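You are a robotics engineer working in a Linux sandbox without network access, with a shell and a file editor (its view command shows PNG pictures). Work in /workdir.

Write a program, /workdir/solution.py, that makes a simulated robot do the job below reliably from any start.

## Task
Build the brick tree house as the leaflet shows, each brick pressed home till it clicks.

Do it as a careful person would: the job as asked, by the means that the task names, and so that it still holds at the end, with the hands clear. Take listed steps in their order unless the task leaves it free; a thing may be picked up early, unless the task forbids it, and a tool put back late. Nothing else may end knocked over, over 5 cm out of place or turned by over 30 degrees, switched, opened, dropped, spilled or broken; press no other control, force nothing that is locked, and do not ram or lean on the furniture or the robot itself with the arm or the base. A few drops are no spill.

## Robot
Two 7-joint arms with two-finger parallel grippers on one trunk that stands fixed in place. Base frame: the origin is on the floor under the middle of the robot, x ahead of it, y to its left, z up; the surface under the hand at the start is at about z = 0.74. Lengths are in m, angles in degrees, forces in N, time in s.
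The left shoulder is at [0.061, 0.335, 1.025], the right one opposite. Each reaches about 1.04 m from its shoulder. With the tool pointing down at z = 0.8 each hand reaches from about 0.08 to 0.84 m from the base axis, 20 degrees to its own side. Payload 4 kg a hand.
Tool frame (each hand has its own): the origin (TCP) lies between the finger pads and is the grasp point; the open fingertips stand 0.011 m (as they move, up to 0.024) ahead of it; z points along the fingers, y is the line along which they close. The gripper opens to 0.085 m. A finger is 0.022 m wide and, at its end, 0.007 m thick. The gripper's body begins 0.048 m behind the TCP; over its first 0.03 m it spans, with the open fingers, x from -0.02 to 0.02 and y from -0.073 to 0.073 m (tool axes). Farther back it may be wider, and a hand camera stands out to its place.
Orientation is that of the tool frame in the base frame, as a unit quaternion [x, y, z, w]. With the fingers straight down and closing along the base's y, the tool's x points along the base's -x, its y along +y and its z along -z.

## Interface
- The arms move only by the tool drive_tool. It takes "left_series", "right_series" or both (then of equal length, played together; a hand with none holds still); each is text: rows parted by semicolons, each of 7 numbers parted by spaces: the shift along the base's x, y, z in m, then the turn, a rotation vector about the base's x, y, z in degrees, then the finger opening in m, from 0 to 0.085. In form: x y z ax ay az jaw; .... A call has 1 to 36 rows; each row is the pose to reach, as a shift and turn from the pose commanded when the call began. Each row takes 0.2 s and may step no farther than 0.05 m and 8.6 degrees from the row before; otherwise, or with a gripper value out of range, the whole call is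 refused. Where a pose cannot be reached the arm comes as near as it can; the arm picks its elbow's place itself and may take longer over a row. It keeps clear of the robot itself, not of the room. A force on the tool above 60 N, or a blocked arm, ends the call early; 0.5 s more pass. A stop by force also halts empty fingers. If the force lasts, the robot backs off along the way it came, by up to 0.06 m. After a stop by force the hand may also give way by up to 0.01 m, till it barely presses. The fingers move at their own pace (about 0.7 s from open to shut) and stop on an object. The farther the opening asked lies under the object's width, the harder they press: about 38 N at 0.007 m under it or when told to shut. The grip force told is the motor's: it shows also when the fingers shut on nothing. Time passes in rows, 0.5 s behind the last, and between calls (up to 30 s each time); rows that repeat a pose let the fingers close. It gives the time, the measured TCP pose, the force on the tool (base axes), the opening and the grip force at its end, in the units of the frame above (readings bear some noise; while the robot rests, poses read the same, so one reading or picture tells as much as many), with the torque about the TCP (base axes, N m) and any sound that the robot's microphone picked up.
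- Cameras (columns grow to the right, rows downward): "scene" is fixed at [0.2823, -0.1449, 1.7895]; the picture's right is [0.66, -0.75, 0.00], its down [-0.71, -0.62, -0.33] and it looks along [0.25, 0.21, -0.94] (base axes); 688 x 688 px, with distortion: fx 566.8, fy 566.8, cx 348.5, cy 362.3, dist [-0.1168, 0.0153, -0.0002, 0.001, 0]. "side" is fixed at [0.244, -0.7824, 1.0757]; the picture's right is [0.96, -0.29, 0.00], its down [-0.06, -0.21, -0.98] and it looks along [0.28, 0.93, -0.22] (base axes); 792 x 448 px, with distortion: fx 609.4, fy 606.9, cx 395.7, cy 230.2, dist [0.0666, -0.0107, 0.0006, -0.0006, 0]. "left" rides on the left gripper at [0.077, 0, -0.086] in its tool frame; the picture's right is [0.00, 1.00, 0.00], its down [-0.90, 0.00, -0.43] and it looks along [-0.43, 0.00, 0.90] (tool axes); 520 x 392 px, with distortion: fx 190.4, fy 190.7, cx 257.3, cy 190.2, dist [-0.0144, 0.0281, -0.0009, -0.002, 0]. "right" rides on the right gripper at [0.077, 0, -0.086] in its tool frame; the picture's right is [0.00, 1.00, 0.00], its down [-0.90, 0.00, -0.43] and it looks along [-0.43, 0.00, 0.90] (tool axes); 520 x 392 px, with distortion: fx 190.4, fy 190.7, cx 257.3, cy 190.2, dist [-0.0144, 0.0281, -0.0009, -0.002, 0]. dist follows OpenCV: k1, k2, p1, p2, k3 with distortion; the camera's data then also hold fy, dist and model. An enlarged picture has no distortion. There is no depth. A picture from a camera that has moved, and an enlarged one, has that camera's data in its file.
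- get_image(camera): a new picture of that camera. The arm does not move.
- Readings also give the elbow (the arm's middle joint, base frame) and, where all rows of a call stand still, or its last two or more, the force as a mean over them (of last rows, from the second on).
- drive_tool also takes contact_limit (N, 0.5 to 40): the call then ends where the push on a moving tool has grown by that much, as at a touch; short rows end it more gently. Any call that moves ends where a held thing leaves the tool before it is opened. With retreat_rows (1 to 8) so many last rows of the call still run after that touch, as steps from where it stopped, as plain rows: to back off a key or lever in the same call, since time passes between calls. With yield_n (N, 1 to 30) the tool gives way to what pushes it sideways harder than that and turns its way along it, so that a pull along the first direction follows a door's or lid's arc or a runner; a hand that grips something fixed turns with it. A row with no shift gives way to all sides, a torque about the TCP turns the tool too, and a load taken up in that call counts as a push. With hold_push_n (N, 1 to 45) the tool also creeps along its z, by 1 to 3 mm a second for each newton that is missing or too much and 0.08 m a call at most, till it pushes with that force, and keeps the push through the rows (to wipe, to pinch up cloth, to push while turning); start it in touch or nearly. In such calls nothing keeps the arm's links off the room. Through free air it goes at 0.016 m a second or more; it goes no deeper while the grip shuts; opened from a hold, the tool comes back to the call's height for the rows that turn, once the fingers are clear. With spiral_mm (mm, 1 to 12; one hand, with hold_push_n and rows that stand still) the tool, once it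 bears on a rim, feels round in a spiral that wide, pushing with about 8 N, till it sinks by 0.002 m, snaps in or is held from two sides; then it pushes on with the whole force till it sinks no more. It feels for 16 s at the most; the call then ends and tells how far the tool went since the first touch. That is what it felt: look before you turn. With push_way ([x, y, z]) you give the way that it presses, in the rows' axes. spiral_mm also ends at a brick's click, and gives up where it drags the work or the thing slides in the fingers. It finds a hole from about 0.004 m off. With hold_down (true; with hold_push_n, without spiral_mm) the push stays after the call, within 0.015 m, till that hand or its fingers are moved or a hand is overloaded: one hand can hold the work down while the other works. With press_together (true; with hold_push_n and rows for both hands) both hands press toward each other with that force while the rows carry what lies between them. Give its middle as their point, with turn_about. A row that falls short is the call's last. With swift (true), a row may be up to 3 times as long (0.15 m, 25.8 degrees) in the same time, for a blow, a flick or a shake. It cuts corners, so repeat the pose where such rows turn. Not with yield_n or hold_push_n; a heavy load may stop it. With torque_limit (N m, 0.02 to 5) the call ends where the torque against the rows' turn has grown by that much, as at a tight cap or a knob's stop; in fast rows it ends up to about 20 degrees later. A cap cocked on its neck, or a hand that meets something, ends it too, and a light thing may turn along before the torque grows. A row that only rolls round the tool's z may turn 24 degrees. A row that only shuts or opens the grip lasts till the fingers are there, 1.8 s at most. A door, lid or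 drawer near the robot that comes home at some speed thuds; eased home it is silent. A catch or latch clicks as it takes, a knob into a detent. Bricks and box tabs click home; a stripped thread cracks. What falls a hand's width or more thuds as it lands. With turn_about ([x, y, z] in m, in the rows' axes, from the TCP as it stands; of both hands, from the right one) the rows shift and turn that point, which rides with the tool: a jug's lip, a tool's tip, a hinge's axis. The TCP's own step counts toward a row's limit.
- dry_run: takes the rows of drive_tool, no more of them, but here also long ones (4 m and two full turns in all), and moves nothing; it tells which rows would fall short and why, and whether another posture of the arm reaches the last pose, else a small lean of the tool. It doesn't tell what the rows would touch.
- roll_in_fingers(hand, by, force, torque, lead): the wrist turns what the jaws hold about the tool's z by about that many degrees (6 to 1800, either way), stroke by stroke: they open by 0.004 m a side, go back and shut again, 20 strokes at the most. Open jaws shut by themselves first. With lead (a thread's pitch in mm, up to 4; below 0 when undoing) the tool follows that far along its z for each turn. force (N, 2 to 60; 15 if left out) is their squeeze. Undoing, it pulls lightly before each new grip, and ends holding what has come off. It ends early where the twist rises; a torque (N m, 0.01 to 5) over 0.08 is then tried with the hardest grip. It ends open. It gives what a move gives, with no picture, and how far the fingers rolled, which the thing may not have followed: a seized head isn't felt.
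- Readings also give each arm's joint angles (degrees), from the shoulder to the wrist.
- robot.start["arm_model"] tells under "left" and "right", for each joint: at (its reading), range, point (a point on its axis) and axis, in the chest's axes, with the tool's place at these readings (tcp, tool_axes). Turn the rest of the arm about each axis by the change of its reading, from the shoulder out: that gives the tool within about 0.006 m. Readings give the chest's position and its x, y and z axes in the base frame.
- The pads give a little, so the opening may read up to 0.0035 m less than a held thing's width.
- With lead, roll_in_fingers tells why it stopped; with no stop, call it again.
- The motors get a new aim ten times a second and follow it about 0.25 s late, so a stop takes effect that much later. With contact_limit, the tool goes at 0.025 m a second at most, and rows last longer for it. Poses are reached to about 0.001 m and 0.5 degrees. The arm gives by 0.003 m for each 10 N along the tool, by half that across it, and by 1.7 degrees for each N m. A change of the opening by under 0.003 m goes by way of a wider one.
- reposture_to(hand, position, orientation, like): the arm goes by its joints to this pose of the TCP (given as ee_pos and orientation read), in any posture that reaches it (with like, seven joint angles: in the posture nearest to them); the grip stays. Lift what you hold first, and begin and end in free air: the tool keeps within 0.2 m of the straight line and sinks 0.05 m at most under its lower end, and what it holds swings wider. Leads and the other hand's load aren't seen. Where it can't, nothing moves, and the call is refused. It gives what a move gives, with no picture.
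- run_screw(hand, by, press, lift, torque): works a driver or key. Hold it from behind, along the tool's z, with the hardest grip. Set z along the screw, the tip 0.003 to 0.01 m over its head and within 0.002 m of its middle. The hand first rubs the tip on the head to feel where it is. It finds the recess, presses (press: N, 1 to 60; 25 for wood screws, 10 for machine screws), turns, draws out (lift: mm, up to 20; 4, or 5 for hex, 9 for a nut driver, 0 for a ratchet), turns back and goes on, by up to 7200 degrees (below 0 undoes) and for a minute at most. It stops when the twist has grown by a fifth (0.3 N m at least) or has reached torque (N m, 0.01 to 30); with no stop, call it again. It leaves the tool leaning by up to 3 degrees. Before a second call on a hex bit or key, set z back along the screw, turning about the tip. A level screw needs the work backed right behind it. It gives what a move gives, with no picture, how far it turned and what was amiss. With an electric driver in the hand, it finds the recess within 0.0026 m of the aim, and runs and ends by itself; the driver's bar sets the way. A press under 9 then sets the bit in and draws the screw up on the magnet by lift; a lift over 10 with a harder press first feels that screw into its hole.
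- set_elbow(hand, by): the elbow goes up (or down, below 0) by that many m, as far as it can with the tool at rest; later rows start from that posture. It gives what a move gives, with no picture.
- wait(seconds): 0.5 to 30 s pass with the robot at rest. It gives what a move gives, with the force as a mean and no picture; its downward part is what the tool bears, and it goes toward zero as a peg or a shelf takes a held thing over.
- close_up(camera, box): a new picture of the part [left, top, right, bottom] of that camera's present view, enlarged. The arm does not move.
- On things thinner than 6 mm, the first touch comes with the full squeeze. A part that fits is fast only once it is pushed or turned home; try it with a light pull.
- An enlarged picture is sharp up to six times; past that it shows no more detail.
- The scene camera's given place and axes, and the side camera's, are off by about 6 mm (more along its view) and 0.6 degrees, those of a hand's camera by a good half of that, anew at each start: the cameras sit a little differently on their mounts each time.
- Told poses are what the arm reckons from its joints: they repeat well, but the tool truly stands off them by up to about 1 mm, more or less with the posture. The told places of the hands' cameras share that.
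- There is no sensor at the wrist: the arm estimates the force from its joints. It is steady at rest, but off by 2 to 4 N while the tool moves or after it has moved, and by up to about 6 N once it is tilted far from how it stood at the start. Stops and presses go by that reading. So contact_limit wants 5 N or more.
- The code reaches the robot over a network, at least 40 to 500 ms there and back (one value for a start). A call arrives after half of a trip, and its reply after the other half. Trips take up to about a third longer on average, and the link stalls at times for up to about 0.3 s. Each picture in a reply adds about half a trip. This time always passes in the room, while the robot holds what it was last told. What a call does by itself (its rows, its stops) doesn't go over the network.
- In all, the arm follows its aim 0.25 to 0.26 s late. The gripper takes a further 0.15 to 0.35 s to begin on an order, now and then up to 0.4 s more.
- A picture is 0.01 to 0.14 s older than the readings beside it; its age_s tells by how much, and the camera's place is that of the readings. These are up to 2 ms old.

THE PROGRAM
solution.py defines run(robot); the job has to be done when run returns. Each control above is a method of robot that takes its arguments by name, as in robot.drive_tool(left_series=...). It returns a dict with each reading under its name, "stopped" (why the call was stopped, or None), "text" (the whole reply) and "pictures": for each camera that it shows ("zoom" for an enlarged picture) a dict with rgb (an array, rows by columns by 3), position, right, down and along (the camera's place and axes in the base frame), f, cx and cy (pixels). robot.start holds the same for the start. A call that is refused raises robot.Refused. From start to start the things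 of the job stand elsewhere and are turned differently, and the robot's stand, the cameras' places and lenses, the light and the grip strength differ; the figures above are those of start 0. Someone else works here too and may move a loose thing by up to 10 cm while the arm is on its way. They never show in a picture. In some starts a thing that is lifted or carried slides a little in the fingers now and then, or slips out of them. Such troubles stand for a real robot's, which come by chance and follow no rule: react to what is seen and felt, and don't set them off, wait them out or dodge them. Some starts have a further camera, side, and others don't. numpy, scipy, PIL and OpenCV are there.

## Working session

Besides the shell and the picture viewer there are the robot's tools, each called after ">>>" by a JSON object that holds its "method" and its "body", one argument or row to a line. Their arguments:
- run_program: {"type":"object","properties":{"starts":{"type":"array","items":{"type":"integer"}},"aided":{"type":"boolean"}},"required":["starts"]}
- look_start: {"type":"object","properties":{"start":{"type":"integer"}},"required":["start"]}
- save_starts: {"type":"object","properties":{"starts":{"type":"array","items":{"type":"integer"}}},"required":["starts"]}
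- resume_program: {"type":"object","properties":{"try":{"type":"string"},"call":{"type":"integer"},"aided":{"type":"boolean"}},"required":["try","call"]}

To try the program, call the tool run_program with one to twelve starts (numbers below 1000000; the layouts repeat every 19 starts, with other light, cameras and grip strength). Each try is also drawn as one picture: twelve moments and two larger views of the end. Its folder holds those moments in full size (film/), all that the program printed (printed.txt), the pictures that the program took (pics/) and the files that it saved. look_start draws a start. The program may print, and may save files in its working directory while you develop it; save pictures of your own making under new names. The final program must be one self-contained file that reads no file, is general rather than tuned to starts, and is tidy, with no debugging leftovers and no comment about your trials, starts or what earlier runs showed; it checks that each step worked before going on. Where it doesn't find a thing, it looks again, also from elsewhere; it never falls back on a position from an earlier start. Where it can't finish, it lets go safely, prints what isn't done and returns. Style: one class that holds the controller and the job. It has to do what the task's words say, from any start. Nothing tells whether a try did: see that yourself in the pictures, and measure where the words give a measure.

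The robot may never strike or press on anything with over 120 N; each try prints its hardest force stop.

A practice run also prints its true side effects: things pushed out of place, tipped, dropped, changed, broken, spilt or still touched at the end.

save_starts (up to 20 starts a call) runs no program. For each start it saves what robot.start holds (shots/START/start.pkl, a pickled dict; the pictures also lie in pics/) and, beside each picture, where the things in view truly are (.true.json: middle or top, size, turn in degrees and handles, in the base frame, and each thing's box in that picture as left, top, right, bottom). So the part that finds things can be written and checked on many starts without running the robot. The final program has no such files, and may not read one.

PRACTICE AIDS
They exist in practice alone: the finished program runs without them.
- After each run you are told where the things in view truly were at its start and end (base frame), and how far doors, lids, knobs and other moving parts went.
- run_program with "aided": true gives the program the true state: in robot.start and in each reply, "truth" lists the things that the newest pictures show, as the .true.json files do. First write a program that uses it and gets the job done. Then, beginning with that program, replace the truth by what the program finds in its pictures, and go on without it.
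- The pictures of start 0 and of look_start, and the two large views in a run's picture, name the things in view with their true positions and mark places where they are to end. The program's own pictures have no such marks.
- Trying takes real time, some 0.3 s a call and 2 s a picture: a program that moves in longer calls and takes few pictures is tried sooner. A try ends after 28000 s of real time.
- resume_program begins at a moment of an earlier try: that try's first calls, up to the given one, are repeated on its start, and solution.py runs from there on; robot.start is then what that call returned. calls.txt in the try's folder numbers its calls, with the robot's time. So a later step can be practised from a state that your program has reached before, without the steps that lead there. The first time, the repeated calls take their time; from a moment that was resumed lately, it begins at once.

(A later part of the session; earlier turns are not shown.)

>>> {"method": "run_program", "body": {
  "starts": [390953,783661]
}}

```text
start 390953: the program ran to its end; ended at 794 s after 554 calls; force stops 0; side effects: none; picture: runs/044_start390953/film.png
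truly, at the start (base frame, m): green base plate middle [0.458, 0.05, 0.753], turned 80.0 degrees; brown two-by-two brick middle [0.74, 0.469, 0.763], turned 111.0 degrees; brown two-by-two brick middle [0.681, 0.293, 0.763], turned -106.0 degrees; brown two-by-two brick middle [0.463, -0.092, 0.752], turned 73.0 degrees; brown two-by-two brick middle [0.714, 0.091, 0.763], turned -60.0 degrees; orange two-by-eight building plate middle [0.785, -0.201, 0.756], turned 28.0 degrees; red two-by-four brick middle [0.719, 0.201, 0.763], turned 71.0 degrees; brown two-by-two brick middle [0.789, 0.179, 0.763], turned 78.0 degrees; yellow two-by-two brick middle [0.577, 0.243, 0.763], turned -80.0 degrees; red two-by-two brick middle [0.562, 0.044, 0.763], turned 90.0 degrees; brown two-by-two brick middle [0.487, 0.333, 0.763], turned -4.0 degrees; blue two-by-two sloped brick middle [0.803, 0.501, 0.763], turned -120.0 degrees; blue two-by-two sloped brick middle [0.628, -0.269, 0.763], turned 117.0 degrees; green two-by-six brick middle [0.645, 0.524, 0.763], turned -8.0 degrees; light green two-by-four brick middle [0.596, -0.02, 0.763], turned -87.0 degrees; green two-by-two brick middle [0.598, 0.13, 0.763], turned 62.0 degrees
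truly, at the end (base frame, m): green base plate middle [0.559, 0.01, 0.756], turned 91.0 degrees; brown two-by-two brick middle [0.558, 0.058, 0.788], turned 2.0 degrees; brown two-by-two brick middle [0.558, 0.058, 0.769], turned -179.0 degrees; brown two-by-two brick middle [0.56, -0.038, 0.788], turned 1.0 degrees; brown two-by-two brick middle [0.558, 0.058, 0.814], turned -88.0 degrees; orange two-by-eight building plate middle [0.559, 0.01, 0.801], turned 91.0 degrees; red two-by-four brick middle [0.56, -0.022, 0.814], turned 91.0 degrees; brown two-by-two brick middle [0.558, 0.058, 0.833], turned 2.0 degrees; yellow two-by-two brick middle [0.56, -0.038, 0.833], turned -88.0 degrees; red two-by-two brick middle [0.559, -0.006, 0.833], turned 92.0 degrees; brown two-by-two brick middle [0.56, -0.038, 0.769], turned -88.0 degrees; blue two-by-two sloped brick middle [0.559, -0.006, 0.852], turned 92.0 degrees; blue two-by-two sloped brick middle [0.56, -0.038, 0.852], turned -88.0 degrees; green two-by-six brick middle [0.558, 0.058, 0.852], turned -88.0 degrees; light green two-by-four brick middle [0.558, 0.058, 0.872], turned -88.0 degrees; green two-by-two brick middle [0.558, 0.058, 0.891], turned 92.0 degrees
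Trying again: the green 2x2 is not between the fingers.
The tree house is built, and every part has clicked home.

start 783661: the program ran to its end; ended at 647 s after 452 calls; force stops 0; side effects: none; picture: runs/044_start783661/film.png
truly, at the start (base frame, m): green base plate middle [0.551, 0.22, 0.756], turned 122.0 degrees; brown two-by-two brick middle [0.476, 0.461, 0.76], turned 132.0 degrees; brown two-by-two brick middle [0.662, 0.5, 0.763], turned 63.0 degrees; brown two-by-two brick middle [0.49, -0.069, 0.763], turned 50.0 degrees; brown two-by-two brick middle [0.563, 0.409, 0.763], turned 126.0 degrees; orange two-by-eight building plate middle [0.718, -0.032, 0.756], turned -102.0 degrees; red two-by-four brick middle [0.613, 0.059, 0.763], turned -35.0 degrees; brown two-by-two brick middle [0.652, 0.619, 0.763], turned -20.0 degrees; yellow two-by-two brick middle [0.501, 0.542, 0.763], turned 151.0 degrees; red two-by-two brick middle [0.604, -0.188, 0.763], turned -5.0 degrees; brown two-by-two brick middle [0.739, 0.485, 0.763], turned -5.0 degrees; blue two-by-two sloped brick middle [0.716, 0.632, 0.763], turned -108.0 degrees; blue two-by-two sloped brick middle [0.796, 0.102, 0.763], turned -119.0 degrees; green two-by-six brick middle [0.672, 0.411, 0.763], turned -30.0 degrees; light green two-by-four brick middle [0.626, -0.106, 0.763], turned -64.0 degrees; green two-by-two brick middle [0.746, 0.286, 0.763], turned 93.0 degrees
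truly, at the end (base frame, m): green base plate middle [0.549, 0.221, 0.756], turned 122.0 degrees; brown two-by-two brick middle [0.524, 0.262, 0.833], turned 31.0 degrees; brown two-by-two brick middle [0.574, 0.18, 0.788], turned 32.0 degrees; brown two-by-two brick middle [0.574, 0.18, 0.769], turned 32.0 degrees; brown two-by-two brick middle [0.524, 0.262, 0.769], turned 32.0 degrees; orange two-by-eight building plate middle [0.549, 0.221, 0.801], turned -59.0 degrees; red two-by-four brick middle [0.565, 0.194, 0.814], turned -58.0 degrees; brown two-by-two brick middle [0.524, 0.262, 0.814], turned -148.0 degrees; yellow two-by-two brick middle [0.574, 0.18, 0.833], turned 122.0 degrees; red two-by-two brick middle [0.557, 0.208, 0.833], turned -58.0 degrees; brown two-by-two brick middle [0.524, 0.262, 0.788], turned -58.0 degrees; blue two-by-two sloped brick middle [0.574, 0.181, 0.852], turned -59.0 degrees; blue two-by-two sloped brick middle [0.557, 0.208, 0.852], turned 122.0 degrees; green two-by-six brick middle [0.524, 0.262, 0.852], turned -59.0 degrees; light green two-by-four brick middle [0.524, 0.262, 0.872], turned -59.0 degrees; green two-by-two brick middle [0.524, 0.262, 0.891], turned 31.0 degrees
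The tree house is built, and every part has clicked home.
```

View /workdir/runs/044_start783661/film.png

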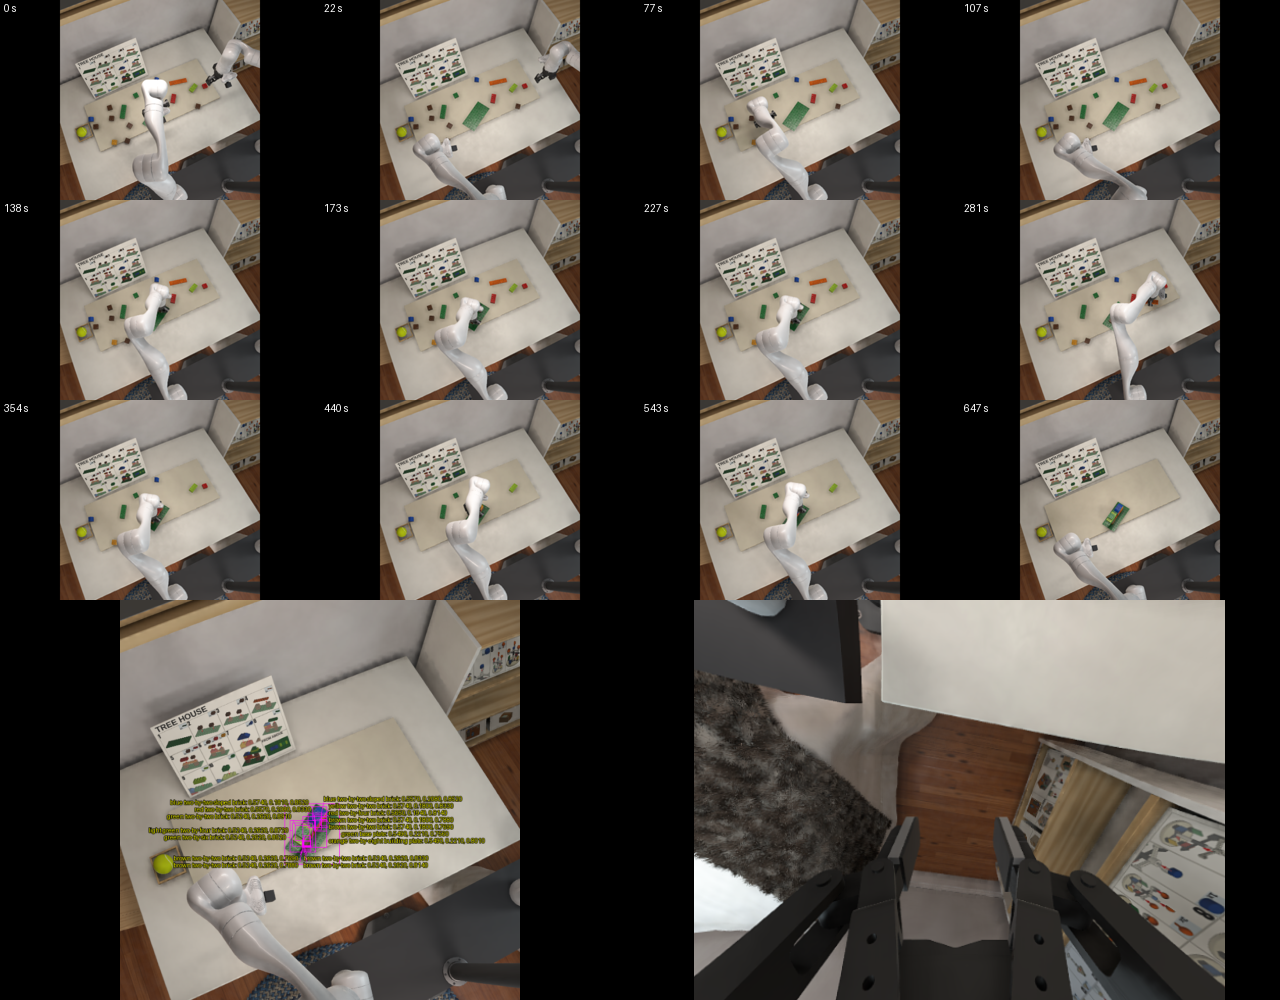

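```bash
cd /workdir; cp solution.py w/final_v2.txt; awk 'length>120' solution.py | wc -l; grep -n "open(\|truth\|pickle\|imwrite\|np.save\|np.load" solution.py; grep -n "^class \|^def run\|^import\|^from" solution.py; grep -n "print(" solution.py; python3 -m pyflakes solution.py 2>/dev/null; tail -12 solution.py
```

```text
0
6:from collections import Counter
7:from contextlib import suppress
8:from functools import lru_cache
9:from itertools import islice, product
10:from types import SimpleNamespace
12:import cv2
13:import numpy as np
14:from scipy.spatial import KDTree
15:from scipy.spatial.distance import cdist
16:from scipy.spatial.transform import Rotation
951:class TreeHouseBuilder:
1891:def run(robot):
1755:                    print(f"In doubt: the {kind} clicked but is not seen flush.")
1836:                print(f"Trying again: {trouble}.")
1881:            print("The tree house is built, and every part has clicked home.")
1884:            print(f"Stopped: {trouble}. Parts not built in: {left}. Parts not clicked home: {self.open_joints()}.")
            print("The tree house is built, and every part has clicked home.")
        except Exception as trouble:
            left = ", ".join(kind for kind, *_ in LEAFLET[self.built:]) or "none"
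            print(f"Stopped: {trouble}. Parts not built in: {left}. Parts not clicked home: {self.open_joints()}.")
            with suppress(RuntimeError, self.robot.Refused):
                self.free_hand()
        with suppress(RuntimeError, self.robot.Refused):
            self.park()


def run(robot):
    TreeHouseBuilder(robot).run()
```

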